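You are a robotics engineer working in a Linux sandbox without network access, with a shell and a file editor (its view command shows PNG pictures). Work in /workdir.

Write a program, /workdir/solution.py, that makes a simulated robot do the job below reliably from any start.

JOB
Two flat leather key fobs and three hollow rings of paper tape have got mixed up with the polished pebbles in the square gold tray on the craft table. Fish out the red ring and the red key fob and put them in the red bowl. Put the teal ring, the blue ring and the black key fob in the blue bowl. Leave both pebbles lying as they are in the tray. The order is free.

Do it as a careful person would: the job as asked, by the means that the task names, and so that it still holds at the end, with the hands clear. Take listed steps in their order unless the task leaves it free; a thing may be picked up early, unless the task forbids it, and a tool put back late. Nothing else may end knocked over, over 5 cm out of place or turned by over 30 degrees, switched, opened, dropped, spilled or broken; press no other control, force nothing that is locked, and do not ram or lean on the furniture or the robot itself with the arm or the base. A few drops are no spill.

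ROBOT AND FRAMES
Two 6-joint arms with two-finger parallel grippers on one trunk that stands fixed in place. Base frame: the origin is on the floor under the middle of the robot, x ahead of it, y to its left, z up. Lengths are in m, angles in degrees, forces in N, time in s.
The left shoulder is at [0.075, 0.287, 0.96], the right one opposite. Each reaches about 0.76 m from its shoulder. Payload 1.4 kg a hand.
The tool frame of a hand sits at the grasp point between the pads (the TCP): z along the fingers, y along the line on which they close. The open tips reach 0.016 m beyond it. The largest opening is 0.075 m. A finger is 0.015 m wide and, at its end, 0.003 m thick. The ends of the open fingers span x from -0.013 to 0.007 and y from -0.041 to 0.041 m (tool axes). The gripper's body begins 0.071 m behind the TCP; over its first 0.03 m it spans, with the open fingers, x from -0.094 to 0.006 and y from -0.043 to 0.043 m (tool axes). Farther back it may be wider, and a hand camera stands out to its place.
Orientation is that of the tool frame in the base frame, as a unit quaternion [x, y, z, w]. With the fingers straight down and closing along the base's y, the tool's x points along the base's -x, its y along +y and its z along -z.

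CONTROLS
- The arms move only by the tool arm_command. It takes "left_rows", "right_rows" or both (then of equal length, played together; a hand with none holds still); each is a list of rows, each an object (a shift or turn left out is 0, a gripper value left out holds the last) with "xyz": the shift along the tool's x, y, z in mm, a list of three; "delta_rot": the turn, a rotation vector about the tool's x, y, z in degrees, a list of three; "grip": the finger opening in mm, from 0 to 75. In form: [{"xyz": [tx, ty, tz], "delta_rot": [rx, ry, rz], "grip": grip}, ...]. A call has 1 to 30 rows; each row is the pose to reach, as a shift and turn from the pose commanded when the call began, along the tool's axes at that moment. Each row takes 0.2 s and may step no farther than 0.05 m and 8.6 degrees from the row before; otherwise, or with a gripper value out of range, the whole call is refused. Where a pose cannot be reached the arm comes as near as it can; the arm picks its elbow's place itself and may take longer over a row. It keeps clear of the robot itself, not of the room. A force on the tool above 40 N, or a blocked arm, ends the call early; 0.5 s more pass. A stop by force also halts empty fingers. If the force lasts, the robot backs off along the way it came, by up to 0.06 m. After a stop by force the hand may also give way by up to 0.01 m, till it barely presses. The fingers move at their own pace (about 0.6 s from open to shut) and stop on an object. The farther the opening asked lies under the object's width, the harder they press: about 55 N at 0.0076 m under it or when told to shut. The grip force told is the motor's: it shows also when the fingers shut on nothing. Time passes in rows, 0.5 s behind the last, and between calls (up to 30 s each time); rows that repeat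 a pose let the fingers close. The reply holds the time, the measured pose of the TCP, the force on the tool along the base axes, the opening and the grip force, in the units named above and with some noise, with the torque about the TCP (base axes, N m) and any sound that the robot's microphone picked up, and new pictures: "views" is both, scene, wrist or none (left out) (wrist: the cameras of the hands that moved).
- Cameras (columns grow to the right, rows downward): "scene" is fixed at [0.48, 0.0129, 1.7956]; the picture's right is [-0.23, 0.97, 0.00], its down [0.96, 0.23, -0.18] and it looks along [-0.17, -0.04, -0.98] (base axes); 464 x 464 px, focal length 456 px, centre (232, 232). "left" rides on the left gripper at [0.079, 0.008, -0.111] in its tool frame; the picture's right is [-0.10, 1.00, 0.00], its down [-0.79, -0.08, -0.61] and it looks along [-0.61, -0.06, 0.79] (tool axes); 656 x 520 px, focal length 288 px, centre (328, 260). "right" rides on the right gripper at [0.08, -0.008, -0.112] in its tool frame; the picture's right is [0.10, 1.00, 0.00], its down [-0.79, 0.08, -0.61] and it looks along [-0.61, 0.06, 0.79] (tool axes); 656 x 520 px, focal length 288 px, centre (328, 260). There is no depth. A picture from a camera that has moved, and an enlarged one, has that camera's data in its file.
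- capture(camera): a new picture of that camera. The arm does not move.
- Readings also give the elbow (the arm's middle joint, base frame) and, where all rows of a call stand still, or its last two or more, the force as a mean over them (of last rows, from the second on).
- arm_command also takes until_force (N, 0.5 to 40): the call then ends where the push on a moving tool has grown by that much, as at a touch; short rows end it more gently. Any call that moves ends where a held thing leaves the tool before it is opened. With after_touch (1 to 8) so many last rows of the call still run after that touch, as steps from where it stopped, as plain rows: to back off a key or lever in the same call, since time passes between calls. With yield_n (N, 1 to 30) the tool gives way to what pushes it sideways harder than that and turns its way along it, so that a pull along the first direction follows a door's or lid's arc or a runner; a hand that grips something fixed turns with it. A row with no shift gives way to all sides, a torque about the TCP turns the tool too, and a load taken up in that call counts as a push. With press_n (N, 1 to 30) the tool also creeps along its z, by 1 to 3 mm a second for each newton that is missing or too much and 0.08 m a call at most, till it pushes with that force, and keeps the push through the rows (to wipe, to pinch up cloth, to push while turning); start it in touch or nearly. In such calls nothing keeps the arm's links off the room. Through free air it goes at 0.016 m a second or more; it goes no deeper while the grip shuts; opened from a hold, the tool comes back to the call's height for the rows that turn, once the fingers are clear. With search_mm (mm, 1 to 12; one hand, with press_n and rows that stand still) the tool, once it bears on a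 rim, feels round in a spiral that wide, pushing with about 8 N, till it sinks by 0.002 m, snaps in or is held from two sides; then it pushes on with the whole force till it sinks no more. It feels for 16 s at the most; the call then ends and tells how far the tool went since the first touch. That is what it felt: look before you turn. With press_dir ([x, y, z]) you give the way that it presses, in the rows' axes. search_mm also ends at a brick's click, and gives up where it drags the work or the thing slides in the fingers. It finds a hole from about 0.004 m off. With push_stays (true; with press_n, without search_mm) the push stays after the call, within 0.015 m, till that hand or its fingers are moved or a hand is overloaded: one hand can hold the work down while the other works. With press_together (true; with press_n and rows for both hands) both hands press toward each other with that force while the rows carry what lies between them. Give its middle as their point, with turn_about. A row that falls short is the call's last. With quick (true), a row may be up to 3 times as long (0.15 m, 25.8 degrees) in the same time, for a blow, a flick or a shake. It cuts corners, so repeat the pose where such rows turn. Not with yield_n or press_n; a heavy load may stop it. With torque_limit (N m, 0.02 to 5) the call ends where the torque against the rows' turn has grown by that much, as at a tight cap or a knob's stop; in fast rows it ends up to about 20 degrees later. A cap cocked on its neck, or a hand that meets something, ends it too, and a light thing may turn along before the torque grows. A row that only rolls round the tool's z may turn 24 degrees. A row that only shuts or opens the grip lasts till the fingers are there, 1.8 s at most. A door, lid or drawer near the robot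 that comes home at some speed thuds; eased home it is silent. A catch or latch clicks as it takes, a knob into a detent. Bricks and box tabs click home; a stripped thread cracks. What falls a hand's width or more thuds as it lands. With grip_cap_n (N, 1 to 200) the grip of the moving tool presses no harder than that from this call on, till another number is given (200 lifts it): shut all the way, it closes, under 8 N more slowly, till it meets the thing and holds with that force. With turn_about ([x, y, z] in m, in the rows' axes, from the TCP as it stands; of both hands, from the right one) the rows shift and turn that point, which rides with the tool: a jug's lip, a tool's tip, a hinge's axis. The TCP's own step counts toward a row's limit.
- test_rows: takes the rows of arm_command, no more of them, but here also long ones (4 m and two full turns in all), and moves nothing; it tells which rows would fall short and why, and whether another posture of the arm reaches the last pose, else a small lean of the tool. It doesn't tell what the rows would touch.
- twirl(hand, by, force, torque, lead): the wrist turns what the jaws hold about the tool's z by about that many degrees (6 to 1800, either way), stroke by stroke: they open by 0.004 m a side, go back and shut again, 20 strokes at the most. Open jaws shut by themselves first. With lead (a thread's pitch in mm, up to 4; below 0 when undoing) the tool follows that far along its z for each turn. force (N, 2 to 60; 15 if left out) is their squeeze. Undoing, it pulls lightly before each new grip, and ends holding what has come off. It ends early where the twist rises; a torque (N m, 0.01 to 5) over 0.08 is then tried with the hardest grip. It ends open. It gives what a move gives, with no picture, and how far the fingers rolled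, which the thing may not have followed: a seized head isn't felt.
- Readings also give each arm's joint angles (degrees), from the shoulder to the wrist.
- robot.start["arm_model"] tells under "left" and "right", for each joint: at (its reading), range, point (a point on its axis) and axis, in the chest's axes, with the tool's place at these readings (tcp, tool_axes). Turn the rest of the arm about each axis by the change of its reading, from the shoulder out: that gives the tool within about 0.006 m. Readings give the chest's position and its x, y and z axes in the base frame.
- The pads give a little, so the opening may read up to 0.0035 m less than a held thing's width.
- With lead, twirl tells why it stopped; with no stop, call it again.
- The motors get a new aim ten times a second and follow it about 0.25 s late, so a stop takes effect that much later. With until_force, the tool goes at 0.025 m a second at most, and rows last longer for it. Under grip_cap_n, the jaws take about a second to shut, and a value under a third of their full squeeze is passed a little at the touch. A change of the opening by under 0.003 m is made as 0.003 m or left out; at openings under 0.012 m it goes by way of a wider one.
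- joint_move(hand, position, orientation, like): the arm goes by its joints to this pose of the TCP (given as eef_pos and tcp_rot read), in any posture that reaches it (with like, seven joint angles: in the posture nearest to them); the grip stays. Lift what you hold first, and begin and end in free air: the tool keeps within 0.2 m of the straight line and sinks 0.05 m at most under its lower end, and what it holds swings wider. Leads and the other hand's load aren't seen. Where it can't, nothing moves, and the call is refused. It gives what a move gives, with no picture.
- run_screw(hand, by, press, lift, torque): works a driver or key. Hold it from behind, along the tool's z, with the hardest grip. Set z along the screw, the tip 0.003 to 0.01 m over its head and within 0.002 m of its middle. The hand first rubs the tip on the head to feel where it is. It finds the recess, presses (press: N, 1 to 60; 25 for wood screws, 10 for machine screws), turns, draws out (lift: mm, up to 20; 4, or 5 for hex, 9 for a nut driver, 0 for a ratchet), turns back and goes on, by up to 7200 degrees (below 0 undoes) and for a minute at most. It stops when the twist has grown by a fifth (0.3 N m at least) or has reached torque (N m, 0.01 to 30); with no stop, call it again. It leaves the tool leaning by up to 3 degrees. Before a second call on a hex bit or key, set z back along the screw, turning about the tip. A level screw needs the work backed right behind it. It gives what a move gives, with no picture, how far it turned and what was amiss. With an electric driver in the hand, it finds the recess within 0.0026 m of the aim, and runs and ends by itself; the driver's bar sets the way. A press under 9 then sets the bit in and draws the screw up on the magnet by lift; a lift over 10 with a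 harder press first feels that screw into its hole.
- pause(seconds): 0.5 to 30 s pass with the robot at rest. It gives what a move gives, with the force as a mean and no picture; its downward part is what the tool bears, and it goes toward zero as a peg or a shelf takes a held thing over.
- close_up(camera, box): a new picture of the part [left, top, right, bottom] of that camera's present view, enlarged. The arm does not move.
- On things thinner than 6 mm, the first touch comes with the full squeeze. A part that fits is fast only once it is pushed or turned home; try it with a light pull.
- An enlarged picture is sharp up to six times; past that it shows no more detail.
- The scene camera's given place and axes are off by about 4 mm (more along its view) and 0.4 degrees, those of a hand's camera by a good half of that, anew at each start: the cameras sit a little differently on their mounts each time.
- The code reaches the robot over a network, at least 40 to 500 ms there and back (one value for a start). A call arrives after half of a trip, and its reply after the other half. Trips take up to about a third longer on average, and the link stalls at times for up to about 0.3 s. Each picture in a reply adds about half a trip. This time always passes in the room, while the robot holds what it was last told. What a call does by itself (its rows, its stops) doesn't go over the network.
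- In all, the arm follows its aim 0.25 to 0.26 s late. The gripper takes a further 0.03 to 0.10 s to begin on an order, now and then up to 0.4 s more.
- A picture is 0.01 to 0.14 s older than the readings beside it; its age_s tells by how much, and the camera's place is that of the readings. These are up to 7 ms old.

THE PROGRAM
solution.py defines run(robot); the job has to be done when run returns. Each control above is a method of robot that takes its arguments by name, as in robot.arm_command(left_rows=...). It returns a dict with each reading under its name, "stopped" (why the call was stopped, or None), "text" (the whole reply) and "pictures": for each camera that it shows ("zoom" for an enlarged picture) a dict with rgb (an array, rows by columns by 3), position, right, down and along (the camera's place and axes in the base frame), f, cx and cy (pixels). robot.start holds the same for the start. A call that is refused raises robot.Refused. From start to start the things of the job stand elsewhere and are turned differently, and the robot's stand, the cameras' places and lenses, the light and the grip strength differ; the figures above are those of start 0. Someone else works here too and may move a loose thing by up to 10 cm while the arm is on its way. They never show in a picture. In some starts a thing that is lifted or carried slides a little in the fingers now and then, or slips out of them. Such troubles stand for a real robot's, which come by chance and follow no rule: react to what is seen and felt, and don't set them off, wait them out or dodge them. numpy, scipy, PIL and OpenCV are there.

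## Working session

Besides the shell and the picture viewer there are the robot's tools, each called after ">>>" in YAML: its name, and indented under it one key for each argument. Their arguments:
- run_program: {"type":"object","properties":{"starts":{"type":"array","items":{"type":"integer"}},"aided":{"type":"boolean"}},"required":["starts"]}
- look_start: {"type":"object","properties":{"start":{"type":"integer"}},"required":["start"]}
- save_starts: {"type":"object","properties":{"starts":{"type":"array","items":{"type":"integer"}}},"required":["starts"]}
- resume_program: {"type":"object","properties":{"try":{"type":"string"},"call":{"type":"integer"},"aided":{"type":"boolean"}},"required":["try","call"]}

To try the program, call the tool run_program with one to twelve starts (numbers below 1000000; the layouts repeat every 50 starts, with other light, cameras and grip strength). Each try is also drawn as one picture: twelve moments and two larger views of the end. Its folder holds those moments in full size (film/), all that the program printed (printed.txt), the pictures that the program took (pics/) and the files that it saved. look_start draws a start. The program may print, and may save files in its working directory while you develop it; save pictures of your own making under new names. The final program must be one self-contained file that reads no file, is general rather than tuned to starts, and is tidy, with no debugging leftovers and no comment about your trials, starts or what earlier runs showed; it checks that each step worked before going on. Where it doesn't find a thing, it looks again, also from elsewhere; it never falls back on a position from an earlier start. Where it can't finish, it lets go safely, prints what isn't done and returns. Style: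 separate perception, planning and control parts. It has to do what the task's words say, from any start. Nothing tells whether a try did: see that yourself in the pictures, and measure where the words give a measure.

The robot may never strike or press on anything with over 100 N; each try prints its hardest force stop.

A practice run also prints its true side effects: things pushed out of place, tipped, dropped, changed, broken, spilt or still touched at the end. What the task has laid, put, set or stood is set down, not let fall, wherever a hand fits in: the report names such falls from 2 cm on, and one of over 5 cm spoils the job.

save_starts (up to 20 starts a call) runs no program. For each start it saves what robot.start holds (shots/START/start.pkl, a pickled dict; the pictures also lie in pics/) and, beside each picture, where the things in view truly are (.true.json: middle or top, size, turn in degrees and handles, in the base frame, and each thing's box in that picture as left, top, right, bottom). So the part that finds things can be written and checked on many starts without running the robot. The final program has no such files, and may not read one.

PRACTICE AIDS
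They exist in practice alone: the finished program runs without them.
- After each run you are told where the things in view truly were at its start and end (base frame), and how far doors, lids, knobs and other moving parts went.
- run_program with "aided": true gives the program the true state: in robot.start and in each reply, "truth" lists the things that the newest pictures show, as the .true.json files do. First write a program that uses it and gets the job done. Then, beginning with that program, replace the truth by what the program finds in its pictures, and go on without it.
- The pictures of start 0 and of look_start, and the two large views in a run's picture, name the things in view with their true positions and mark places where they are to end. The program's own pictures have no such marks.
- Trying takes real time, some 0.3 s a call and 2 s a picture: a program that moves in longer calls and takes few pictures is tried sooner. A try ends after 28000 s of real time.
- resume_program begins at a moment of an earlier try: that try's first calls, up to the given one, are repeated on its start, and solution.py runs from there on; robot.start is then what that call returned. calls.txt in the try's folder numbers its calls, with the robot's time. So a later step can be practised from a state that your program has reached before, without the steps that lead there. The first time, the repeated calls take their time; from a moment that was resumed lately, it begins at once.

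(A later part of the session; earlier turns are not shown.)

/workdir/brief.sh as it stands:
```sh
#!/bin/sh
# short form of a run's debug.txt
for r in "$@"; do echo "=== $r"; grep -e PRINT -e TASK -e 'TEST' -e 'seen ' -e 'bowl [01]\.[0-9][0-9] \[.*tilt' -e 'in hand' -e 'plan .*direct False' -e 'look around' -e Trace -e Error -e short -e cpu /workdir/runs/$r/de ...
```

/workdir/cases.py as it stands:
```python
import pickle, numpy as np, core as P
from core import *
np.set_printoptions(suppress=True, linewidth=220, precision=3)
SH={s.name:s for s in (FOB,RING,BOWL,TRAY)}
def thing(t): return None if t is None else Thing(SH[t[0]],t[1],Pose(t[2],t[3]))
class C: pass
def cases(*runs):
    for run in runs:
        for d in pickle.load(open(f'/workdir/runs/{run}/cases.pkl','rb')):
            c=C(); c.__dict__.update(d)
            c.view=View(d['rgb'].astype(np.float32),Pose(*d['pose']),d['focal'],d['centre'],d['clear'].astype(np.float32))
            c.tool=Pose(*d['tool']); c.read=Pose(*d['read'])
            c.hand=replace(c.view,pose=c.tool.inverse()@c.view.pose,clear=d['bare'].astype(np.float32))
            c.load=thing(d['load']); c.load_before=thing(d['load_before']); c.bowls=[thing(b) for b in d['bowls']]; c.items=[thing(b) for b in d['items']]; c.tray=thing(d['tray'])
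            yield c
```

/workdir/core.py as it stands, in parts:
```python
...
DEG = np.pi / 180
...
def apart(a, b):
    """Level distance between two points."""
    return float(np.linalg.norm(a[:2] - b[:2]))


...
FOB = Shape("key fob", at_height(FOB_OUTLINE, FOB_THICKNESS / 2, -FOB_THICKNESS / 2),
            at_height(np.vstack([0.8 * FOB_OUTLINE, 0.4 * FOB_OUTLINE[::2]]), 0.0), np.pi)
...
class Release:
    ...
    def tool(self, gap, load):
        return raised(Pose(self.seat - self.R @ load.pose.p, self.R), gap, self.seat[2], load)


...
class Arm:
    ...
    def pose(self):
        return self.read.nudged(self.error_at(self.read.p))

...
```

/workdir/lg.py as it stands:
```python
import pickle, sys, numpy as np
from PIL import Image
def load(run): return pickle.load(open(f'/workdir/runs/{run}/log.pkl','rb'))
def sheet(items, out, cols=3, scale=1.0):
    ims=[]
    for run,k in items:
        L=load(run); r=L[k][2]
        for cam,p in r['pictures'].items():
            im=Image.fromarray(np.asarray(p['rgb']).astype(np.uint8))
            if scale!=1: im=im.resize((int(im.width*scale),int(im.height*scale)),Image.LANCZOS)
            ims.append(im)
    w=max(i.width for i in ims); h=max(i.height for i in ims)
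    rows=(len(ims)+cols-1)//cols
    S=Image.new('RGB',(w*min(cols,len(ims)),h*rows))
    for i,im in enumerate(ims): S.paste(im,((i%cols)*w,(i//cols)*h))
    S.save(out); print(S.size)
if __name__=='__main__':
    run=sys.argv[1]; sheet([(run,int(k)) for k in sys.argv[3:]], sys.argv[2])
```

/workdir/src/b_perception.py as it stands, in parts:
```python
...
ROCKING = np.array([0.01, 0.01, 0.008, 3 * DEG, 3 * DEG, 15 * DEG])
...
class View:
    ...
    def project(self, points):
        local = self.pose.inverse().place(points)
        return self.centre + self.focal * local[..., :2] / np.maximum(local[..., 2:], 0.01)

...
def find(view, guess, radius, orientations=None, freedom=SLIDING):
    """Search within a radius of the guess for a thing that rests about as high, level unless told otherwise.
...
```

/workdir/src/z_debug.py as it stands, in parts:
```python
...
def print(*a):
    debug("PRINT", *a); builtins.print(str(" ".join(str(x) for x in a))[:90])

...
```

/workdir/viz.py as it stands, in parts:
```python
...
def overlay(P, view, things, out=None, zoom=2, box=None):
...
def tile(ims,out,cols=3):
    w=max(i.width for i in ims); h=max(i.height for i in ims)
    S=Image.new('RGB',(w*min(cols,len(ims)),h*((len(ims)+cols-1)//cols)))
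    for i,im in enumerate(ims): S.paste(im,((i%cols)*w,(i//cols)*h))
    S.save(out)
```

```bash
cd /workdir && ./brief.sh 006_start1 006_start3 006_start4 006_start5 006_start6 006_start7; grep -v -e 'zoom' -e 'gold tray' -e 'pebbles' -e ' ring [01]' -e 'black key fob [01]' -e '^  blue bowl' runs/006_start5/debug.txt | cut -c1-170 | sed -n 1,215p
```

```text
=== 006_start1

TASK red key fob 1 | s1.00 s1.00 h0.65 b0.96 h0.81 b0.96
TASK red ring 1 | s0.94 s0.97 h0.53 b0.93 h0.53 b0.98
TASK black key fob 1 | s1.00 s1.00 h0.81 b1.00 h0.40 b1.00
TASK teal ring 1 | s0.97 s0.99 h0.74 b1.00 h0.72 b0.98
TASK blue ring 1 | s0.96 s0.97 h0.48 b0.96 h0.50 b0.96 <PRINT Done: all five things were set down and seen in their bowls.> <cpu 40.048009193>
=== 006_start3

TASK red key fob 1 | s1.00 s1.00 h0.50 b0.88 h0.72 b0.87
TASK red ring 1 | s0.96 s0.98 h0.49 b0.94 h0.42 b0.94
TASK black key fob 1 | s1.00 s1.00 h0.84 b1.00 h0.50 b1.00
TASK teal ring 1 | s0.97 s0.98 h0.79 b1.00 h0.68 b0.98
TASK blue ring 1 | s0.96 s0.97 h0.54 b0.98 h0.49 b0.98 <PRINT Done: all five things were set down and seen in their bowls.> <cpu 36.26603493>
=== 006_start4

TASK red key fob 1 | s1.00 s1.00 h0.53 b0.92 h0.71 b0.90
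TASK red ring 1 | s0.97 s0.98 h0.48 b0.96 h0.50 b0.94
TASK black key fob 1 | s1.00 s0.91 h0.80 b0.98 h0.61 b1.00
TASK teal ring 1 | s0.99 s0.97 h0.79 b1.00 h0.68 b1.00
TASK blue ring 1 | s0.97 s0.99 h0.57 b0.98 h0.60 b0.93 <PRINT Done: all five things were set down and seen in their bowls.> <cpu 37.116537184>
=== 006_start5

TASK red key fob 1 | s1.00 s1.00 <    short: stopped in row 6 (right hand): the held thing left the tool; the commanded pose is now the measured> <PRINT Setback: stopped in row 6 (right hand): the held thing left the tool; the commanded pose is now the meas>
TASK red key fob 2 | s0.81 s0.84 <PRINT Setback: the fingers missed the red key fob>
TASK red key fob 3 | s0.86 s0.95 s0.97 <PRINT Setback: the red key fob has left the fingers>
TASK red key fob 4 | s0.84 s0.95 s0.97 <PRINT Setback: the fingers are held up above the red key fob>
TASK red key fob 5 | s0.80 s0.97 s0.81 s0.97 <PRINT Setback: the fingers are held up above the red key fob>
TASK red key fob 6 | s0.88 s0.97 s0.83 s0.97 <PRINT Setback: the fingers are held up above the red key fob>
TASK red key fob 7 | s0.84 s0.98 s0.81 s0.97 <PRINT Setback: the fingers are held up above the red key fob>
TASK red key fob 8 | s0.77 s0.67 h0.77 b0.94 h0.88 b0.85
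TASK red ring 1 | s0.93 s0.97 h0.51 b0.96 h0.56 b0.92
TASK black key fob 1 | s1.00 s0.00 <PRINT Setback: the black key fob is not where it was>
TASK black key fob 2 | s1.00 s1.00 h0.84 b1.00 h0.50 b1.00
TASK teal ring 1 | s0.97 s0.97 h0.76 b1.00 h0.61 b0.96
TASK blue ring 1 | s0.95 s0.98 h0.56 b0.98 h0.62 b0.98 <PRINT Done: all five things were set down and seen in their bowls.> <cpu 141.665527854>
=== 006_start6

TASK red key fob 1 | s1.00 s1.00 h0.93 b0.92 h0.80 b0.96 h0.85 b0.85
TASK red ring 1 | s0.96 s0.98 h0.54 b0.96 h0.42 b0.90
TASK black key fob 1 | s1.00 s0.92 h0.92 b1.00 h0.66 b1.00
TASK teal ring 1 | s0.97 s0.99 h0.64 b1.00 h0.63 b1.00
TASK blue ring 1 | s0.98 s0.98 h0.56 b0.92 h0.45 b1.00 <PRINT Done: all five things were set down and seen in their bowls.> <cpu 36.945633492>
=== 006_start7

TASK red key fob 1 | s1.00 s1.00 <    short: stopped in row 8 (right hand): the held thing left the tool; the commanded pose is now the measured> <PRINT Setback: stopped in row 8 (right hand): the held thing left the tool; the commanded pose is now the meas>
TASK red key fob 2 | s0.94 s0.91 <    short: stopped in row 1 (right hand): the held thing left the tool; the commanded pose is now the measured> <PRINT Setback: stopped in row 1 (right hand): the held thing left the tool; the commanded pose is now the meas>
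TASK red key fob 3 | s0.72 s0.72 <PRINT Setback: the fingers missed the red key fob>
TASK red key fob 4 | s0.72 s0.69 h0.43 b0.94 h0.24 b0.94
TASK red ring 1 | s0.97 s0.98 h0.67 b1.00 h0.31 b0.94
TASK black key fob 1 | s1.00 s0.16 <PRINT Setback: the black key fob is not where it was>
TASK black key fob 2 | s0.92 s0.92 h0.52 b1.00 h0.14 b0.98
TASK teal ring 1 | s0.98 s0.97 h0.76 b0.98 h0.79 b1.00
TASK blue ring 1 | s0.99 s0.98 h0.49 b0.96 h0.58 b0.98 <PRINT Done: all five things were set down and seen in their bowls.> <cpu 86.160274954>
      rise -145.4 lag 0.0
      rise 1.9 lag 0.0
      [log 3 ['scene'] ]
  red bowl 0.92 [ 0.4933 -0.2301  0.8405]
  red key fob 1.00 [ 0.4003 -0.076   0.8058] tilt 0
TASK red key fob 1
    plan right direct True lean 6 closing [-1.   -0.01] width 0.040 gap 0.058 cost 0.5 of 0.5
      [log 10 ['right'] ]
    seen 1.00 [ 3.8 14.8 -1. ] tilt 1
    support [1.   0.92 0.   0.88 1.  ] sight [1.  1.  0.  0.7 1. ] tilt 1 moved [ 0.2 -0.6 -1.1]
    error [ -0.7 -15.9  -0.7] [0.4 1.1 4.2] mount 1.00
    plan right direct True lean 6 closing [-1.   -0.01] width 0.040 gap 0.058 cost 0.4 of 0.4
      miss [  1.6  18.3 -19.7] [-0.2 -0.8 -3.6] lag [ 0.8  3.  -5.2]
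      miss [ 0.5 -0.3 -0.2] [-0.4 -0.6 -0.7] lag [ 1.3  2.8 -5.3]
      miss [-1.1 -1.2 -0.1] [-0.1  0.1 -0. ] lag [ 0.2  1.6 -5.4]
      miss [ -1.1  -1.2 -27.1] [-0.1  0.1 -0. ] lag [ 0.2  1.6 -5.4]
      miss [-1.3 -3.1 -1.8] [-0.6  0.5  0. ] lag [-1.1 -1.5 -7.2]
      miss [ 0.8 -0.1  2.3] [ 0.3  0.  -0. ] lag [-0.3 -1.5 -4.9]
      [log 15 ['right'] ]
    seen 1.00 [ 0.6 -0.5  0.6] tilt 1
    support [1.   0.96 0.   0.76 0.94] sight [1.  0.8 0.  0.4 0.4] tilt 1 moved [-0.3  0.4  0.1]
    error [ -1.6 -14.7  -0.6] [-0.6  1.   4. ] mount 1.00
      down [  1.5  -0.7 -21.7] [1.2 0.2 0.1] lag -4.9 of 12.5 F [-0.8, -0.7, 0.9]
      down [ -0.8  -0.8 -13.6] [0.7 0.3 0.3] lag -6.8 of 12.5 F [-0.7, 0.1, 1.7]
      down [ 0.3  0.7 -4.8] [-0.1  0.   0.2] lag -5.6 of 12.5 F [0.3, 0.4, 0.9]
      down [-0.2  0.6 -0.7] [-0.2  0.1  0.3] lag -8.4 of 12.5 F [-0.8, -0.2, 3.7]
      down [-0.1  0.5 -0.5] [-0.2  0.1  0.3] lag -11.9 of 12.5 F [-0.7, 0.4, 4.9]
    gap 0.0393 force 10.4 at [ 0.8  0.2 -0.4]
    release cost 0.0 lean 6 closing [-0.34  0.94] seat [  0.    0.  -35.5]
      rise 54.0 lag -11.8
      rise 2.1 lag 6.4
      rise -1.5 lag 4.5
    short: stopped in row 6 (right hand): the held thing left the tool; the commanded pose is now the measured one
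PRINT Setback: stopped in row 6 (right hand): the held thing left the tool; the commanded pose is now the measured one
      rise 3.2 lag 0.2
      rise -0.2 lag 4.9
      [log 29 ['scene'] ]
  red bowl 0.89 [ 0.4933 -0.2301  0.8405]
  red key fob 0.95 [ 0.4235 -0.1112  0.8058] tilt 0
TASK red key fob 2
    plan right direct True lean -3 closing [-0.93  0.37] width 0.040 gap 0.058 cost 1.0 of 1.7
      [log 36 ['right'] ]
    seen 0.81 [ 1.8 -1.5 -2.3] tilt 1
    support [0.81 0.89 0.8  0.66] sight [1.  0.7 0.4 0.3] tilt 1 moved [ 0.   0.4 -1.3]
    error [ -2.1 -12.9   0.4] [-0.3  1.3  4. ] mount 1.00
    plan right direct True lean -3 closing [-0.93  0.37] width 0.040 gap 0.058 cost 1.0 of 1.4
      miss [  2.1  -2.7 -20.1] [0.2 0.1 0.7] lag [ 0.7 -0.1 -4.1]
      miss [-1.5 -2.2 -3. ] [ 0.2  0.  -0. ] lag [-0.8 -2.3 -7.1]
      miss [ -1.5  -2.2 -30. ] [ 0.2  0.  -0. ] lag [-0.8 -2.3 -7.1]
      miss [-0.4  0.3 -0. ] [ 0.2  0.  -0. ] lag [-1.2 -1.9 -7.1]
      [log 39 ['right'] ]
    seen 0.84 [ 1.5 -8.2 21.4] tilt 69
    support [0.86 0.91 0.31 0.39] sight [1.  0.5 0.1 0.2] tilt 68 moved [ 1.1 -7.1 20.3]
    error [ -2.8 -12.2  -0. ] [-0.5  1.1  4.2] mount 1.00
      down [ 1.4 -7.5 -3.3] [ 0.4  0.3 -0.2] lag -7.0 of 12.6 F [-1.5, 0.6, 1.3]
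      down [ 0.8 -7.8  2.8] [ 0.3  0.4 -0.2] lag -6.5 of 12.6 F [-0.1, 0.0, 1.9]
    gap 0.0 force 30.8 at [ 1.9 -5.6  8.2]
PRINT Setback: the fingers missed the red key fob
      rise 54.3 lag -1.0
      rise 4.5 lag 9.4
      rise -7.6 lag 1.7
      [log 47 ['scene'] ]
  red bowl 0.86 [ 0.4933 -0.23    0.8405]
  red key fob 0.95 [ 0.4235 -0.1112  0.8058] tilt 0
TASK red key fob 3
    plan right direct True lean -3 closing [-0.93  0.37] width 0.040 gap 0.058 cost 5.1 of 5.8
      [log 54 ['right'] ]
    seen 0.86 [ -1.5 -11.2  36.3] tilt 66
    support [0.86 0.91 0.8  0.7 ] sight [1.  0.8 0.4 0.3] tilt 67 moved [ -0.6 -12.   36.5]
    error [ -1.6 -13.1  -0.2] [-0.2  1.3  4.1] mount 1.00
    plan right direct True lean -6 closing [0.41 0.91] width 0.054 gap 0.072 cost 15.0 of 27.5
      [log 56 ['right'] ]
    seen 0.95 [  5.3  10.6 -38.6] tilt 2
    support [0.94 0.39 0.32 0.  ] sight [1.  0.7 0.6 0.2] tilt 3 moved [ -3.7   6.9 -18.5]
    error [ -6.8 -18.6  16.2] [1.2 3.  4.2] mount 1.00
    plan right direct True lean 6 closing [0.38 0.93] width 0.060 gap 0.075 cost 9.0 of 12.7
      miss [  6.2  12.3 -25.3] [ -5.  -13.4   1.8] lag [0.3 1.4 6. ]
      miss [ 0.3 -0.1 -1.3] [-1.9 -0.1  0.2] lag [0.6 1.3 4.7]
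      miss [ 1.4  1.  -0.6] [ 0.1  0.6 -0.2] lag [2.  2.3 4.1]
      miss [  1.4   1.  -14.3] [ 0.1  0.6 -0.2] lag [2.  2.3 4.1]
      miss [-3.5 -1.1 -8.6] [-0.4  1.3  0. ] lag [-1.6  1.2 -4.4]
      miss [-0.2  0.8  1.5] [ 0.3 -0.   0. ] lag [-1.8  1.9 -2.9]
      [log 61 ['right'] ]
    seen 0.97 [ 4.4  1.5 -2.7] tilt 4
    support [0.97 0.94 0.49 0.  ] sight [1.  0.4 0.2 0.1] tilt 4 moved [  1.8   2.3 -12.2]
    error [ -9.6 -15.9   6.8] [-2.2  2.7  4.1] mount 1.00
      down [  4.3   0.4 -25.2] [3.5 0.4 0.1] lag -2.8 of 12.7 F [-0.1, 0.9, 0.9]
      down [  0.6  -1.2 -17.2] [ 0.7 -0.2  0.4] lag -4.8 of 12.7 F [0.5, 1.0, 2.0]
      down [-0.4 -1.5 -7.8] [-0.  -0.1  0.1] lag -5.4 of 12.7 F [-0.6, 0.3, 2.2]
      down [ 0.7 -0.2 -5. ] [-0.  -0.1  0.1] lag -4.6 of 12.7 F [0.3, 1.1, 2.4]
      down [ 0.6 -0.1 -4.5] [-0.3 -0.2 -0. ] lag -9.1 of 12.7 F [-0.3, -0.3, 3.6]
      down [ 0.7 -0.  -4.4] [-0.3 -0.2 -0. ] lag -12.6 of 12.7 F [-0.5, 1.0, 5.8]
    gap 0.064 force 9.7 at [ 0.5  0.1 -4.3]
    release cost 3.3 lean 11 closing [-0.34  0.94] seat [  0.    0.  -35.5]
      rise 48.0 lag -12.5
      rise 2.3 lag 7.5
      rise -1.3 lag 5.8
PRINT Setback: the red key fob has left the fingers
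      rise 2.4 lag -2.7
      rise -1.1 lag 4.4
      [log 76 ['scene'] ]
  red bowl 0.91 [ 0.4933 -0.2301  0.8405]
  red key fob 0.98 [ 0.415  -0.1078  0.8058] tilt 0
TASK red key fob 4
    plan right direct True lean 3 closing [-0.88  0.48] width 0.040 gap 0.058 cost 6.5 of 7.7
      [log 83 ['right'] ]
    seen 0.84 [-1.6 -9.1 32. ] tilt 68
    support [0.84 0.9  0.89 0.59] sight [1.  0.9 0.7 0.3] tilt 67 moved [ -2.  -11.2  32.9]
    error [ -2.1 -14.7   0.5] [-0.7  1.3  4.1] mount 1.00
    plan right direct True lean -6 closing [0.52 0.85] width 0.054 gap 0.072 cost 17.8 of 31.1
      [log 85 ['right'] ]
    seen 0.95 [ -2.3   4.3 -28.8] tilt 4
    support [0.97 0.43 0.33 0.  ] sight [1.  1.  0.1 0.2] tilt 4 moved [ -1.4   6.9 -14.5]
    error [-11.1 -10.9  19.8] [-4.3  0.7  3.5] mount 1.00
    plan right direct True lean 6 closing [0.49 0.87] width 0.060 gap 0.075 cost 11.6 of 15.4
      miss [ -4.1   4.8 -30.4] [-3.9 -7.7  2. ] lag [-1.6  0.9 -2.5]
      miss [0.6 1.9 7.2] [-0.7 -1.2  0.1] lag [-1.   2.8  4.7]
      miss [ 1.2 -0.9  1.8] [ 0.  -0.1 -0.1] lag [0.1 1.9 6.4]
      miss [  1.2  -0.9 -13.7] [ 0.  -0.1 -0.1] lag [0.1 1.9 6.4]
      miss [-0.6 -1.8 -7.8] [ 0.   0.8 -0.2] lag [-0.5  0.1 -1.3]
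      miss [-0.5 -1.  -3.1] [-0.2  0.9 -0.1] lag [-1.  -0.9 -4.4]
      [log 90 ['right'] ]
    seen 0.97 [ 0.5  5.  -0.4] tilt 3
    support [0.97 0.98 0.1  0.  ] sight [1.  0.6 0.  0. ] tilt 3 moved [  2.3   2.8 -16.1]
    error [ -8.7 -14.3   3.8] [-2.2  1.4  3.9] mount 1.00
      down [ -0.5   5.2 -27.1] [-2.3 -0.  -0.4] lag -4.3 of 12.6 F [0.2, 0.2, 1.2]
      down [  1.7   2.6 -14.7] [-0.2 -0.4 -0.1] lag -1.9 of 12.6 F [-2.9, -1.4, 0.4]
      down [ 0.6  0.7 -7.8] [ 0.4 -0.4  0.3] lag -3.7 of 12.6 F [-3.7, -3.5, 1.2]
      down [-0.4  0.2 -7.6] [ 0.2 -0.1 -0.1] lag -5.5 of 12.6 F [-0.8, -1.3, 2.8]
      down [-0.4  0.  -7.4] [ 0.1 -0.1 -0.1] lag -7.3 of 12.6 F [0.8, -0.7, 4.1]
      down [-0.4 -0.2 -7.2] [-0.1  0.2  0. ] lag -9.1 of 12.6 F [-2.5, -2.2, 5.2]
      down [-0.4 -0.2 -7.3] [-0.1  0.3  0.1] lag -11.2 of 12.6 F [2.9, -1.2, 5.5]
      down [-0.5  0.  -7.1] [-0.2  0.2  0. ] lag -13.0 of 12.6 F [-1.6, -0.7, 5.7]
PRINT Setback: the fingers are held up above the red key fob
      rise 63.7 lag -13.0
      rise 5.0 lag 9.8
      rise -2.6 lag 6.7
      [log 101 ['scene'] ]
  red bowl 0.91 [ 0.4933 -0.2301  0.8405]
  red key fob 1.00 [ 0.4151 -0.1077  0.8058] tilt 0
TASK red key fob 5
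    plan right direct True lean 3 closing [-0.88  0.48] width 0.040 gap 0.058 cost 6.5 of 7.7
      [log 108 ['right'] ]
    seen 0.80 [-1.2 -7.4 24.9] tilt 59
    support [0.8  0.9  0.89 0.62] sight [1.  0.8 0.7 0.3] tilt 58 moved [-1.6 -7.1 24.9]
    error [ -2.8 -14.6   0.6] [-0.6  1.1  4.1] mount 1.00
    plan right direct True lean -6 closing [0.33 0.94] width 0.052 gap 0.070 cost 21.7 of 31.5
      [log 110 ['right'] ]
    seen 0.97 [ -1.    2.1 -24.1] tilt 3
    support [0.97 0.87 0.94 0.66] sight [1.  0.6 0.6 0.3] tilt 4 moved [  1.8   6.9 -26.1]
    error [ -5.9 -12.7   1. ] [0.1 1.2 4.2] mount 1.00
    plan right direct True lean 3 closing [-0.88  0.48] width 0.040 gap 0.058 cost 10.6 of 11.9
      [log 112 ['right'] ]
    seen 0.81 [-0.6 -8.6 27.5] tilt 68
    support [0.81 0.93 0.88 0.55] sight [1.  0.8 0.7 0.2] tilt 68 moved [-0.8 -8.5 26.5]
    error [ -2.3 -15.   -0.5] [-0.3  1.2  4.2] mount 1.00
    plan right direct True lean -6 closing [0.54 0.84] width 0.055 gap 0.073 cost 24.3 of 38.8
      miss [  5.4 -19.7  -7.5] [ -3.2   9.1 -93. ] lag [0.8 2.2 6.4]
      miss [ 1.2 -1.4  0.2] [ 3.7 -1.4 -1.5] lag [2.  0.8 6.5]
      miss [-1.4  0.8 -0.2] [ 0.3 -0.2  0.2] lag [0.6 1.7 6.1]
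      miss [ -1.4   0.8 -24.9] [ 0.3 -0.2  0.2] lag [0.6 1.7 6.1]
      miss [-0.4 -0.4 -4.6] [-0.6  0.6  0.2] lag [0.2 1.3 1.5]
      [log 116 ['right'] ]
    seen 0.97 [  5.3   6.2 -27.8] tilt 2
    support [0.97 0.94 0.24 0.  ] sight [1.  0.7 0.1 0. ] tilt 3 moved [  0.5   7.3 -23.9]
    error [ -6.9 -13.5   3.6] [-0.6  1.7  4.2] mount 1.00
      down [  4.8   5.6 -56.6] [-0.2  0.2  0.1] lag 1.6 of 12.4 F [2.3, 0.9, 0.8]
      down [  1.6   2.5 -48.9] [-0.1  0.2  0. ] lag -0.7 of 12.4 F [-5.0, -1.7, -0.1]
      down [ -0.8  -0.6 -41.2] [ 0.1 -0.2 -0.1] lag -3.0 of 12.4 F [-4.1, -2.0, 0.3]
      down [ -2.   -1.6 -31.3] [-0.2  0.2  0. ] lag -3.1 of 12.4 F [1.7, -0.1, 1.9]
      down [ -0.5  -0.7 -24. ] [-0.2  0.5  0.1] lag -5.8 of 12.4 F [2.4, 0.1, 3.1]
      down [ -0.4  -0.8 -23.2] [-0.8  0.1  0.2] lag -15.0 of 12.4 F [1.0, 0.0, 6.3]
PRINT Setback: the fingers are held up above the red key fob
      rise 64.9 lag -15.0
      rise 4.7 lag 9.9
      rise -4.6 lag 5.0
      [log 125 ['scene'] ]
  red bowl 0.92 [ 0.4933 -0.23    0.8405]
  red key fob 0.98 [ 0.415  -0.1075  0.8058] tilt 0
TASK red key fob 6
    plan right direct True lean 3 closing [-0.88  0.48] width 0.040 gap 0.058 cost 6.5 of 7.7
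      [log 132 ['right'] ]
    seen 0.88 [ -1.6 -10.   28.7] tilt 68
    support [0.86 0.91 0.9  0.7 ] sight [1.  0.9 0.7 0.3] tilt 67 moved [ -1.5 -10.2  29.9]
    error [ -2.4 -15.    0.8] [-0.7  1.1  4.1] mount 1.00
    plan right direct True lean -6 closing [0.53 0.85] width 0.055 gap 0.073 cost 26.6 of 40.2
      [log 134 ['right'] ]
    seen 0.97 [  1.1   7.7 -28.5] tilt 3
    support [0.97 0.43 0.35 0.  ] sight [1.  1.  0.2 0.3] tilt 3 moved [ -2.    6.5 -14.2]
    error [-13.  -12.2  16.9] [-2.7 -0.5  3.4] mount 1.00
    plan right direct True lean 3 closing [-0.87  0.5 ] width 0.040 gap 0.058 cost 11.9 of 13.4
      [log 136 ['right'] ]
    seen 0.83 [ 2.2 -5.   9.8] tilt 67
    support [0.86 0.91 0.9  0.62] sight [1.  0.8 0.6 0.2] tilt 67 moved [ 2.  -4.5  8.2]
    error [ -2.9 -15.1   0.3] [-0.6  1.   4. ] mount 1.00
    plan right direct True lean -6 closing [0.54 0.84] width 0.055 gap 0.073 cost 29.1 of 43.5
      miss [  9.5 -15.6  -7.9] [ -2.8   8.5 -91.7] lag [1.9 2.3 6.5]
      miss [-0.6 -0.9 -0.2] [ 3.9 -0.7 -1.3] lag [1.4 1.5 6.4]
      miss [-0.6  0.3 -1.5] [ 0.2 -0.3  0.5] lag [0.8 1.8 4.9]
      miss [ -0.6   0.3 -28.2] [ 0.2 -0.3  0.5] lag [0.8 1.8 4.9]
      miss [-3.7 -2.2 -7.4] [-0.8  1.5  0.3] lag [-2.9 -0.3 -2.5]
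      miss [ 1.6 -0.6  0.2] [-0.1 -0.   0. ] lag [-1.2 -0.9 -2.2]
      [log 141 ['right'] ]
    seen 0.97 [  5.3   5.9 -26.2] tilt 2
    support [0.97 0.96 0.35 0.  ] sight [1.  0.6 0.2 0. ] tilt 3 moved [  1.3   6.9 -22.6]
    error [ -6.8 -14.1   4. ] [-0.6  1.3  4.1] mount 1.00
      down [  6.8   5.3 -50.1] [-0.  -0.4 -0.1] lag -2.2 of 12.4 F [-0.8, -0.8, 1.8]
      down [  2.4   2.7 -40.2] [ 0.1 -0.7 -0.2] lag -2.3 of 12.4 F [-4.2, -1.9, 0.3]
      down [ -1.8  -0.7 -32.4] [-0.3  0.3  0.2] lag -4.5 of 12.4 F [0.6, -0.6, 0.9]
      down [ -0.6  -0.4 -25.1] [-0.2  0.2 -0. ] lag -7.2 of 12.4 F [-4.2, -1.5, 2.7]
      down [ -0.8  -0.6 -24.5] [-0.2  0.3 -0. ] lag -16.6 of 12.4 F [-2.1, -1.4, 5.7]
PRINT Setback: the fingers are held up above the red key fob
      rise 64.1 lag -16.6
      rise 4.6 lag 9.3
      rise -4.6 lag 4.5
```

```bash
cd /workdir && export OMP_NUM_THREADS=1; (python3 replay.py 006_start5 old/core_006.py; python3 replay.py 006_start1 old/core_006.py;  python3 replay.py 006_start3 old/core_006.py) 2>&1 | grep -v Setback & (for r in 7 4 6; do python3 replay.py 006_start$r old/core_006.py; done) 2>&1 | grep -v Setback; wait
grep -v -e 'zoom' -e 'gold tray' -e 'pebbles' -e ' ring [01]' -e '^  blue bowl' -e '^  red bowl' -e '^      [mr]' runs/006_start7/debug.txt | cut -c1-170 | sed -n 1,175p
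```

```text
Done: all five things were set down and seen in their bowls.
006_start7 28
Done: all five things were set down and seen in their bowls.
006_start4 20
Done: all five things were set down and seen in their bowls.
006_start6 21
Done: all five things were set down and seen in their bowls.
006_start5 44
Done: all five things were set down and seen in their bowls.
006_start1 20
Done: all five things were set down and seen in their bowls.
006_start3 20
      [log 3 ['scene'] ]
  red key fob 1.00 [ 0.5055 -0.1177  0.8058] tilt 0
  black key fob 1.00 [0.5048 0.013  0.8058] tilt 0
TASK red key fob 1
    plan right direct True lean 6 closing [-1.   -0.01] width 0.040 gap 0.058 cost 0.6 of 0.6
      [log 10 ['right'] ]
    seen 1.00 [ 3.6 13.1  0.8] tilt 2
    support [1.   0.91 0.   0.93 1.  ] sight [1.  0.9 0.  0.5 1. ] tilt 1 moved [ 0.5 -0.3 -0.5]
    error [  0.5 -13.8  -1.3] [ 0.4  2.9 -3.4] mount 0.96
    plan right direct True lean 6 closing [-1.   -0.01] width 0.040 gap 0.058 cost 0.7 of 0.7
      [log 15 ['right'] ]
    seen 1.00 [0.4 0.2 0.8] tilt 1
    support [1.   0.97 0.   0.92 1.  ] sight [1.  0.8 0.  0.4 0.5] tilt 1 moved [-0.2  0.2  0.1]
    error [ -0.1 -13.8  -1.4] [-0.1  3.  -3.4] mount 0.96
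      down [  0.9   0.6 -24.5] [ 0.4  0.1 -0.3] lag -4.5 of 14.6 F [-5.3, -3.3, -0.3]
      down [ -0.1   0.6 -15.4] [ 0.2  0.3 -0.3] lag -5.4 of 14.6 F [0.3, 0.1, 1.5]
      down [-0.2  0.4 -6.5] [0.2 0.  0. ] lag -5.9 of 14.6 F [-3.5, -1.5, 0.4]
      down [-0.8 -0.5 -5.8] [0.1 0.1 0. ] lag -7.2 of 14.6 F [-3.0, -0.8, 0.9]
      down [-1.7 -0.6 -5.3] [-0.2  0.3  0.1] lag -8.7 of 14.6 F [0.4, -0.2, 1.5]
      down [ 0.6 -0.  -0.3] [-0.  0.  0.] lag -5.7 of 14.6 F [3.4, 1.6, 2.4]
      down [ 0.3  0.2 -0.1] [-0.  0.  0.] lag -8.8 of 14.6 F [6.0, 2.9, 3.7]
      down [0.3 0.2 0.1] [-0.1  0.1  0. ] lag -11.8 of 14.6 F [3.9, 2.2, 4.9]
      down [0.3 0.2 0.3] [-0.1  0.1  0. ] lag -14.4 of 14.6 F [5.8, 2.8, 6.1]
    gap 0.0394 force 10.4 at [2.4 1.  0.3]
    release cost 0.0 lean 6 closing [0.17 0.98] seat [  0.    0.  -35.5]
    short: stopped in row 8 (right hand): the held thing left the tool; the commanded pose is now the measured one
PRINT Setback: stopped in row 8 (right hand): the held thing left the tool; the commanded pose is now the measured one
      [log 33 ['scene'] ]
  red key fob 0.97 [ 0.5235 -0.2093  0.8018] tilt 0
  black key fob 1.00 [0.5048 0.013  0.8058] tilt 0
TASK red key fob 2
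    plan right direct True lean 6 closing [1.   0.03] width 0.060 gap 0.075 cost 4.2 of 5.7
      [log 39 ['right'] ]
    seen 0.94 [ -3.6 -17.3  -3.3] tilt 38
    support [0.95 0.35 0.62] sight [1.  0.2 0.2] tilt 38 moved [  0.8 -10.6  -1.4]
    error [ 5.4 -5.6  1.9] [ 0.4  3.1 -4.1] mount 0.96
    plan right direct True lean 3 closing [1.   0.07] width 0.061 gap 0.075 cost 5.0 of 8.7
      [log 44 ['right'] ]
    seen 0.91 [ 2.  -3.7 -1.5] tilt 37
    support [0.91 0.14 0.08] sight [1.  0.1 0. ] tilt 36 moved [-0.5 -2.2 -2.9]
    error [ 2.9 -3.5  0.5] [-0.3  3.  -4.4] mount 1.00
      down [  3.2  -3.7 -24.9] [ 0.6 -0.1  0.3] lag -4.6 of 14.0 F [-3.7, 0.6, 0.6]
      down [ -1.4  -1.1 -15.5] [0.  0.3 0.3] lag -5.2 of 14.0 F [-3.2, -0.3, 1.2]
      down [-1.5  0.3 -7.6] [-0.2  0.2 -0.1] lag -6.9 of 14.0 F [1.2, 0.3, 2.1]
      down [ 0.6  0.5 -4.5] [-0.2 -0.1 -0.1] lag -5.8 of 14.0 F [1.0, 0.9, 2.3]
      down [ 0.5  0.1 -4. ] [-0.2 -0.1 -0.1] lag -12.8 of 14.0 F [3.7, -0.1, 4.3]
      down [ 0.7  0.2 -3.9] [-0.5 -0.1  0. ] lag -13.9 of 14.0 F [3.7, 0.0, 5.3]
    short: stopped in row 1 (right hand): the held thing left the tool; the commanded pose is now the measured one
PRINT Setback: stopped in row 1 (right hand): the held thing left the tool; the commanded pose is now the measured one
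      [log 54 ['scene'] ]
  red key fob 0.97 [ 0.5042 -0.2029  0.8018] tilt 0
  black key fob 1.00 [0.5061 0.0193 0.8058] tilt 0
TASK red key fob 3
    plan right direct True lean 6 closing [ 0.96 -0.27] width 0.060 gap 0.075 cost 11.1 of 13.7
      [log 61 ['right'] ]
    seen 0.72 [ 3.  20.9 54. ] tilt 52
    support [0.72 0.   0.96] sight [1.  0.  0.4] tilt 52 moved [ 4.6  9.8 48.2]
    error [  3.8 -15.2  -7. ] [-0.7  1.4 -4. ] mount 1.00
    plan right direct True lean -6 closing [ 1.   -0.01] width 0.040 gap 0.058 cost 7.5 of 11.1
      [log 64 ['right'] ]
    seen 0.72 [-3.3 -2.1  1.9] tilt 52
    support [0.72 0.92 0.27] sight [1.  0.9 0.1] tilt 52 moved [-3.8  7.6  7.6]
    error [ 4.1 -5.3 -0.3] [-0.4  2.8 -3.8] mount 1.00
      down [ -5.4  -2.8 -23. ] [-0.5 -1.2 -0.3] lag -1.3 of 13.9 F [-6.3, 0.3, -0.3]
      down [ 1.2 -0.3 -3.7] [-0.4 -1.7 -0.3] lag 8.0 of 13.9 F [6.5, 1.0, 0.4]
      down [ 1.2 -0.3 -1.4] [-0.5 -1.6 -0.3] lag 6.6 of 13.9 F [5.6, 0.1, -0.9]
      down [ 0.4 -0.5 -1.3] [-0.6 -1.3 -0.3] lag 5.3 of 13.9 F [4.9, 0.6, 0.3]
      down [ 0.9 -0.6  0.2] [-0.5 -1.2 -0.2] lag 5.4 of 13.9 F [4.5, 0.4, -0.5]
    gap 0.0 force 0.0 at [2.2 0.  0.8]
PRINT Setback: the fingers missed the red key fob
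      [log 75 ['scene'] ]
  red key fob 0.98 [ 0.5042 -0.203   0.8018] tilt 0
  black key fob 1.00 [0.5061 0.0193 0.8058] tilt 0
TASK red key fob 4
    plan right direct True lean 6 closing [ 0.96 -0.27] width 0.060 gap 0.075 cost 15.1 of 17.8
      [log 80 ['right'] ]
    seen 0.72 [  4.  -10.4   6.3] tilt 32
    support [0.73 0.   1.  ] sight [1.  0.  0.5] tilt 32 moved [ 3.  -4.3 10.7]
    error [ 3.3 -9.6 -1.9] [-0.2  1.6 -3.5] mount 1.00
    plan right direct True lean -0 closing [1.   0.06] width 0.061 gap 0.075 cost 14.6 of 15.7
      [log 84 ['right'] ]
    seen 0.69 [-3.3 -3.4 -3.2] tilt 40
    support [0.73 0.76 0.  ] sight [1.  0.3 0. ] tilt 40 moved [-2.  -0.4 -3.3]
    error [ 4.6 -6.  -0.9] [ 0.  2. -3.] mount 1.00
      down [ -3.5  -3.9 -26.7] [-0.5 -0.3 -0.8] lag -2.7 of 13.7 F [-1.9, 0.0, 1.7]
      down [  0.   -1.  -16.1] [-0.1 -0.6 -0.3] lag -2.1 of 13.7 F [2.6, 0.1, 1.7]
      down [ 1.   0.6 -4.2] [ 0.   0.1 -0. ] lag -0.2 of 13.7 F [1.4, 0.4, 0.7]
      down [-1.3  0.7 -3.6] [ 0.   0.5 -0. ] lag -3.7 of 13.7 F [0.1, 0.3, 0.8]
      down [-1.1  0.5 -2.9] [-0.1  0.6  0. ] lag -6.6 of 13.7 F [3.7, 0.3, 3.7]
      down [-1.1  0.6 -2.7] [-0.2  0.6  0.1] lag -9.2 of 13.7 F [1.6, 0.3, 4.2]
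      down [-1.1  0.5 -2.6] [-0.2  0.6  0. ] lag -11.8 of 13.7 F [2.1, -0.2, 5.1]
      down [-1.1  0.5 -2.4] [-0.2  0.6  0.1] lag -13.5 of 13.7 F [2.7, 0.5, 4.8]
    gap 0.0613 force 10.2 at [ 0.   0.2 -2.1]
    release cost 2.7 lean 31 closing [0.17 0.98] seat [  0.    0.  -35.5]
      [log 97 ['right'] ]
    in hand 0.43 [-0.8 -0.  -2.6 -1.2  4.6  1.6] gap 0.0613
    bowl 0.94 [  3.5 -15.4  -0.6] tilt 3
    error [ 0.4 -1.9 -5.5] [ 2.7  1.9 -3.5] mount 1.00
      [log 100 ['right'] ]
    in hand 0.24 [-1.4  0.  -0.4  0.3 -7.5 -0.3] gap 0.0613
    bowl 0.94 [-0.  -0.2 -0.2] tilt 0
    error [ 0.4 -1.7 -5.2] [ 3.   2.  -3.3] mount 1.00
      down [ -1.7   0.5 -28.7] [-0.1  0.6 -0.2] lag -2.7 of 12.1 F [-0.2, 1.2, 0.8]
      down [ -0.9   1.2 -20.4] [0.2 0.2 0.1] lag -4.4 of 12.1 F [-0.7, 0.6, 1.9]
      down [-0.5  1.  -9.9] [ 0.1 -0.2 -0. ] lag -3.9 of 12.1 F [-0.2, 0.8, 3.6]
      down [-2.  -0.  -7.1] [ 0.2  0.1 -0.1] lag -4.9 of 12.1 F [0.4, -0.8, 2.9]
      down [ 1.8  0.1 -4. ] [ 0.1 -0.2 -0.1] lag -3.8 of 12.1 F [-0.3, 0.8, 2.3]
      down [ 1.   0.1 -0.7] [ 0.2 -0.  -0.1] lag -5.5 of 12.1 F [-0.9, -0.6, 1.4]
      down [ 0.3  0.3 -0.1] [ 0.2  0.2 -0.1] lag -6.5 of 12.1 F [-0.8, -0.5, 3.7]
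      down [-0.6  0.2  0. ] [ 0.2  0.3 -0.1] lag -7.5 of 12.1 F [-0.5, -0.4, 3.5]
    released at [ 0.465  -0.3309  0.8163] bottom 0.8071 gap 0.0606
      [log 112 ['scene'] ]
  red key fob 1.00 [ 0.4624 -0.3328  0.8068] tilt 0
  black key fob 1.00 [0.5061 0.0193 0.8058] tilt 0
    plan right direct True lean 21 closing [-0.34  0.94] width 0.044 gap 0.062 cost 0.9 of 1.6
      [log 119 ['right'] ]
    seen 0.97 [ 3.1 -9.2  4.7] tilt 1
    support [0.97 0.98 0.45 1.  ] sight [1.  1.  0.2 1. ] tilt 1 moved [-0.4 -0.6 -0.1]
    error [-3.9 -7.8 -6.1] [ 1.7  2.9 -2.6] mount 1.00
    plan right direct True lean 24 closing [-0.34  0.94] width 0.044 gap 0.062 cost 1.1 of 1.8
      [log 123 ['right'] ]
    seen 0.98 [-2.9  0.7  0.3] tilt 1
    support [0.98 0.98 0.45 0.98] sight [1.  1.  0.2 0.7] tilt 1 moved [-0.3 -0.1  0. ]
    error [-1.3 -8.8 -6.3] [ 1.9  2.9 -2.6] mount 1.00
      down [ -3.7   1.1 -26.8] [-0.1  0.7  0.1] lag 7.0 of 16.7 F [6.9, 4.0, 0.1]
      down [ -0.9   1.5 -18.8] [-0.1 -0.1  0.2] lag 5.0 of 16.7 F [1.7, 1.3, 0.3]
      down [ -0.6   0.7 -12.2] [-0.2  0.2  0.1] lag 1.6 of 16.7 F [3.8, 1.6, 1.3]
      down [ 0.4  0.7 -5.8] [-0.2  0.1 -0.1] lag 1.8 of 16.7 F [3.9, 0.9, 1.0]
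      down [-0.3  0.1 -7.5] [ 0.   0.2 -0. ] lag -1.9 of 16.7 F [-2.1, -1.4, 0.0]
      down [-1.1 -0.4 -6.6] [-0.   0.5 -0. ] lag -3.0 of 16.7 F [2.6, 0.6, 0.7]
      down [ 0.   0.6 -5.2] [-0.1  0.1 -0. ] lag -3.6 of 16.7 F [-3.4, -1.1, 0.6]
      down [ 0.2  0.2 -4.2] [-0.1 -0.  -0. ] lag -4.6 of 16.7 F [-2.7, -1.4, 0.6]
      down [-0.9 -0.6 -2.3] [-0.1  0.3 -0. ] lag -6.9 of 16.7 F [0.2, -0.6, 1.9]
      down [-1.2 -0.6 -0.3] [-0.1  0.3 -0. ] lag -7.3 of 16.7 F [0.9, 0.0, 1.5]
    gap 0.0406 force 10.1 at [ 0.3 -0.2  2.7]
    release cost 1.5 lean 24 closing [-0.87  0.5 ] seat [  0.   0. -32.]
      [log 137 ['right'] ]
    in hand 0.67 [ 1.9  0.3 -0.4 -0.8  0.2  0.4] gap 0.0406
    bowl 1.00 [ 3.3  1.8 -2.9] tilt 2
    error [-2.  -3.2 -2.1] [ 2.3  3.4 -3.2] mount 1.00
      [log 141 ['right'] ]
    in hand 0.31 [-0.7  0.1  3.8  0.1  6.1 -0.1] gap 0.0406
    bowl 0.94 [ 0.1  0.1 -0.3] tilt 0
    error [-2.1 -3.3 -1.8] [ 2.   3.4 -3. ] mount 1.00
      down [  1.3   0.1 -21.5] [ 0.1 -0.4 -0.3] lag -0.8 of 12.1 F [-1.8, 1.0, 0.2]
      down [ -2.6  -0.7 -14.3] [0.3 0.4 0.1] lag -3.6 of 12.1 F [-0.6, 0.5, 0.6]
      down [ 0.5  0.  -5.6] [-0.   0.   0.1] lag -3.2 of 12.1 F [1.2, 0.2, 2.8]
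      down [ 0.1  0.3 -2.7] [ 0.  -0.1  0.1] lag -2.3 of 12.1 F [0.9, 0.5, 1.2]
      down [ 0.1  0.5 -0.4] [-0.   0.   0.1] lag -3.7 of 12.1 F [-0.5, 1.1, 2.9]
      down [ 0.   0.5 -0.3] [-0.   0.   0.1] lag -5.0 of 12.1 F [-1.1, 0.4, 1.8]
      down [-0.5 -0.3  0.1] [0.  0.2 0.2] lag -5.9 of 12.1 F [-0.5, 0.2, 3.0]
    released at [ 0.4645 -0.3308  0.8172] bottom 0.8089 gap 0.0405
      [log 152 ['scene'] ]
  red key fob 1.00 [ 0.4624 -0.3329  0.8068] tilt 0
  black key fob 1.00 [0.5061 0.0193 0.8058] tilt 0
TASK black key fob 1
    plan left direct True lean 24 closing [1.   0.01] width 0.040 gap 0.058 cost 2.4 of 2.4
      [log 157 ['left'] ]
    seen 1.00 [-14.7  15.2  -1.1] tilt 6
    support [1.   0.98 0.97] sight [1.  1.  0.8] tilt 1 moved [ 0.  -1.3 -1.6]
    error [  9.2 -10.2   0.8] [-4.1 -3.7  0. ] mount 1.00
    plan left direct True lean 30 closing [1. 0.] width 0.040 gap 0.058 cost 3.2 of 3.2
      [log 161 ['left'] ]
    seen 0.16 [-3.6 12.5 20.1] tilt 27
PRINT Setback: the black key fob is not where it was
      [log 164 ['scene'] ]
  red key fob 1.00 [ 0.4625 -0.3329  0.8068] tilt 0
  black key fob 1.00 [0.4287 0.0183 0.8058] tilt 0
TASK black key fob 2
    plan left direct True lean 18 closing [-0.05  1.  ] width 0.060 gap 0.075 cost 4.7 of 6.8
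      [log 169 ['left'] ]
    seen 0.92 [25.1  5.4 -2.9] tilt 23
    support [0.92 0.99 0.98] sight [1.  1.  0.8] tilt 24 moved [ 9.5 -0.1 -3.1]
    error [ -8.1 -15.4   2.9] [-4.9 -3.3  0.5] mount 1.00
    plan left direct True lean 15 closing [-0.03  1.  ] width 0.060 gap 0.075 cost 7.3 of 12.0
```

```bash
cd /workdir && cat > t12.py <<'EOF'
from cases import *; from viz import *; import sys
ims=[]
for spec in sys.argv[2:]:
  run,ks=spec.split(':'); ks=[int(k) for k in ks.split(',')]
  for c in cases(run):
    if c.k not in ks: continue
    t=min([i for i in c.items if i.shape is FOB],key=lambda b:apart(b.pose.p,c.tool.p))
    q,seen=find(c.view,t,0.03,[t.pose.R],ROCKING)
    print(c.run,c.k,round(q,2),(seen.pose.p-t.pose.p)*1e3,seen.tilt/DEG)
    m=c.view.project(seen.pose.p); 
    ims.append(overlay(P,c.view,[seen],box=(m[0]-130,max(m[1]-110,0),m[0]+130,max(m[1]-110,0)+220)))
tile(ims,sys.argv[1],3)
EOF
python3 t12.py view/a.png 006_start5:10,36,39,54,56,83,108,112,116
```

```text
006_start5 10 1.0 [ 3.786 14.826 -0.996] 0.6617118029034789
006_start5 36 0.81 [ 1.838 -1.476 -2.278] 0.5353604229782404
006_start5 39 0.72 [ 0.672  0.038 -0.996] 0.30813048896038736
006_start5 54 0.78 [-0.681  1.48  -1.95 ] 1.0432141126743342
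006_start5 56 0.95 [ 4.846 -1.371 -2.603] 1.9132310543900422
006_start5 83 0.75 [ 0.662  2.769 -2.13 ] 0.43605966653557154
006_start5 108 0.73 [ 0.628  0.344 -1.431] 1.3063772464656715
006_start5 112 0.73 [ 0.555  0.305 -0.661] 0.48072763857810996
006_start5 116 0.97 [ 4.674 -2.558 -2.488] 2.1718580068672857
```

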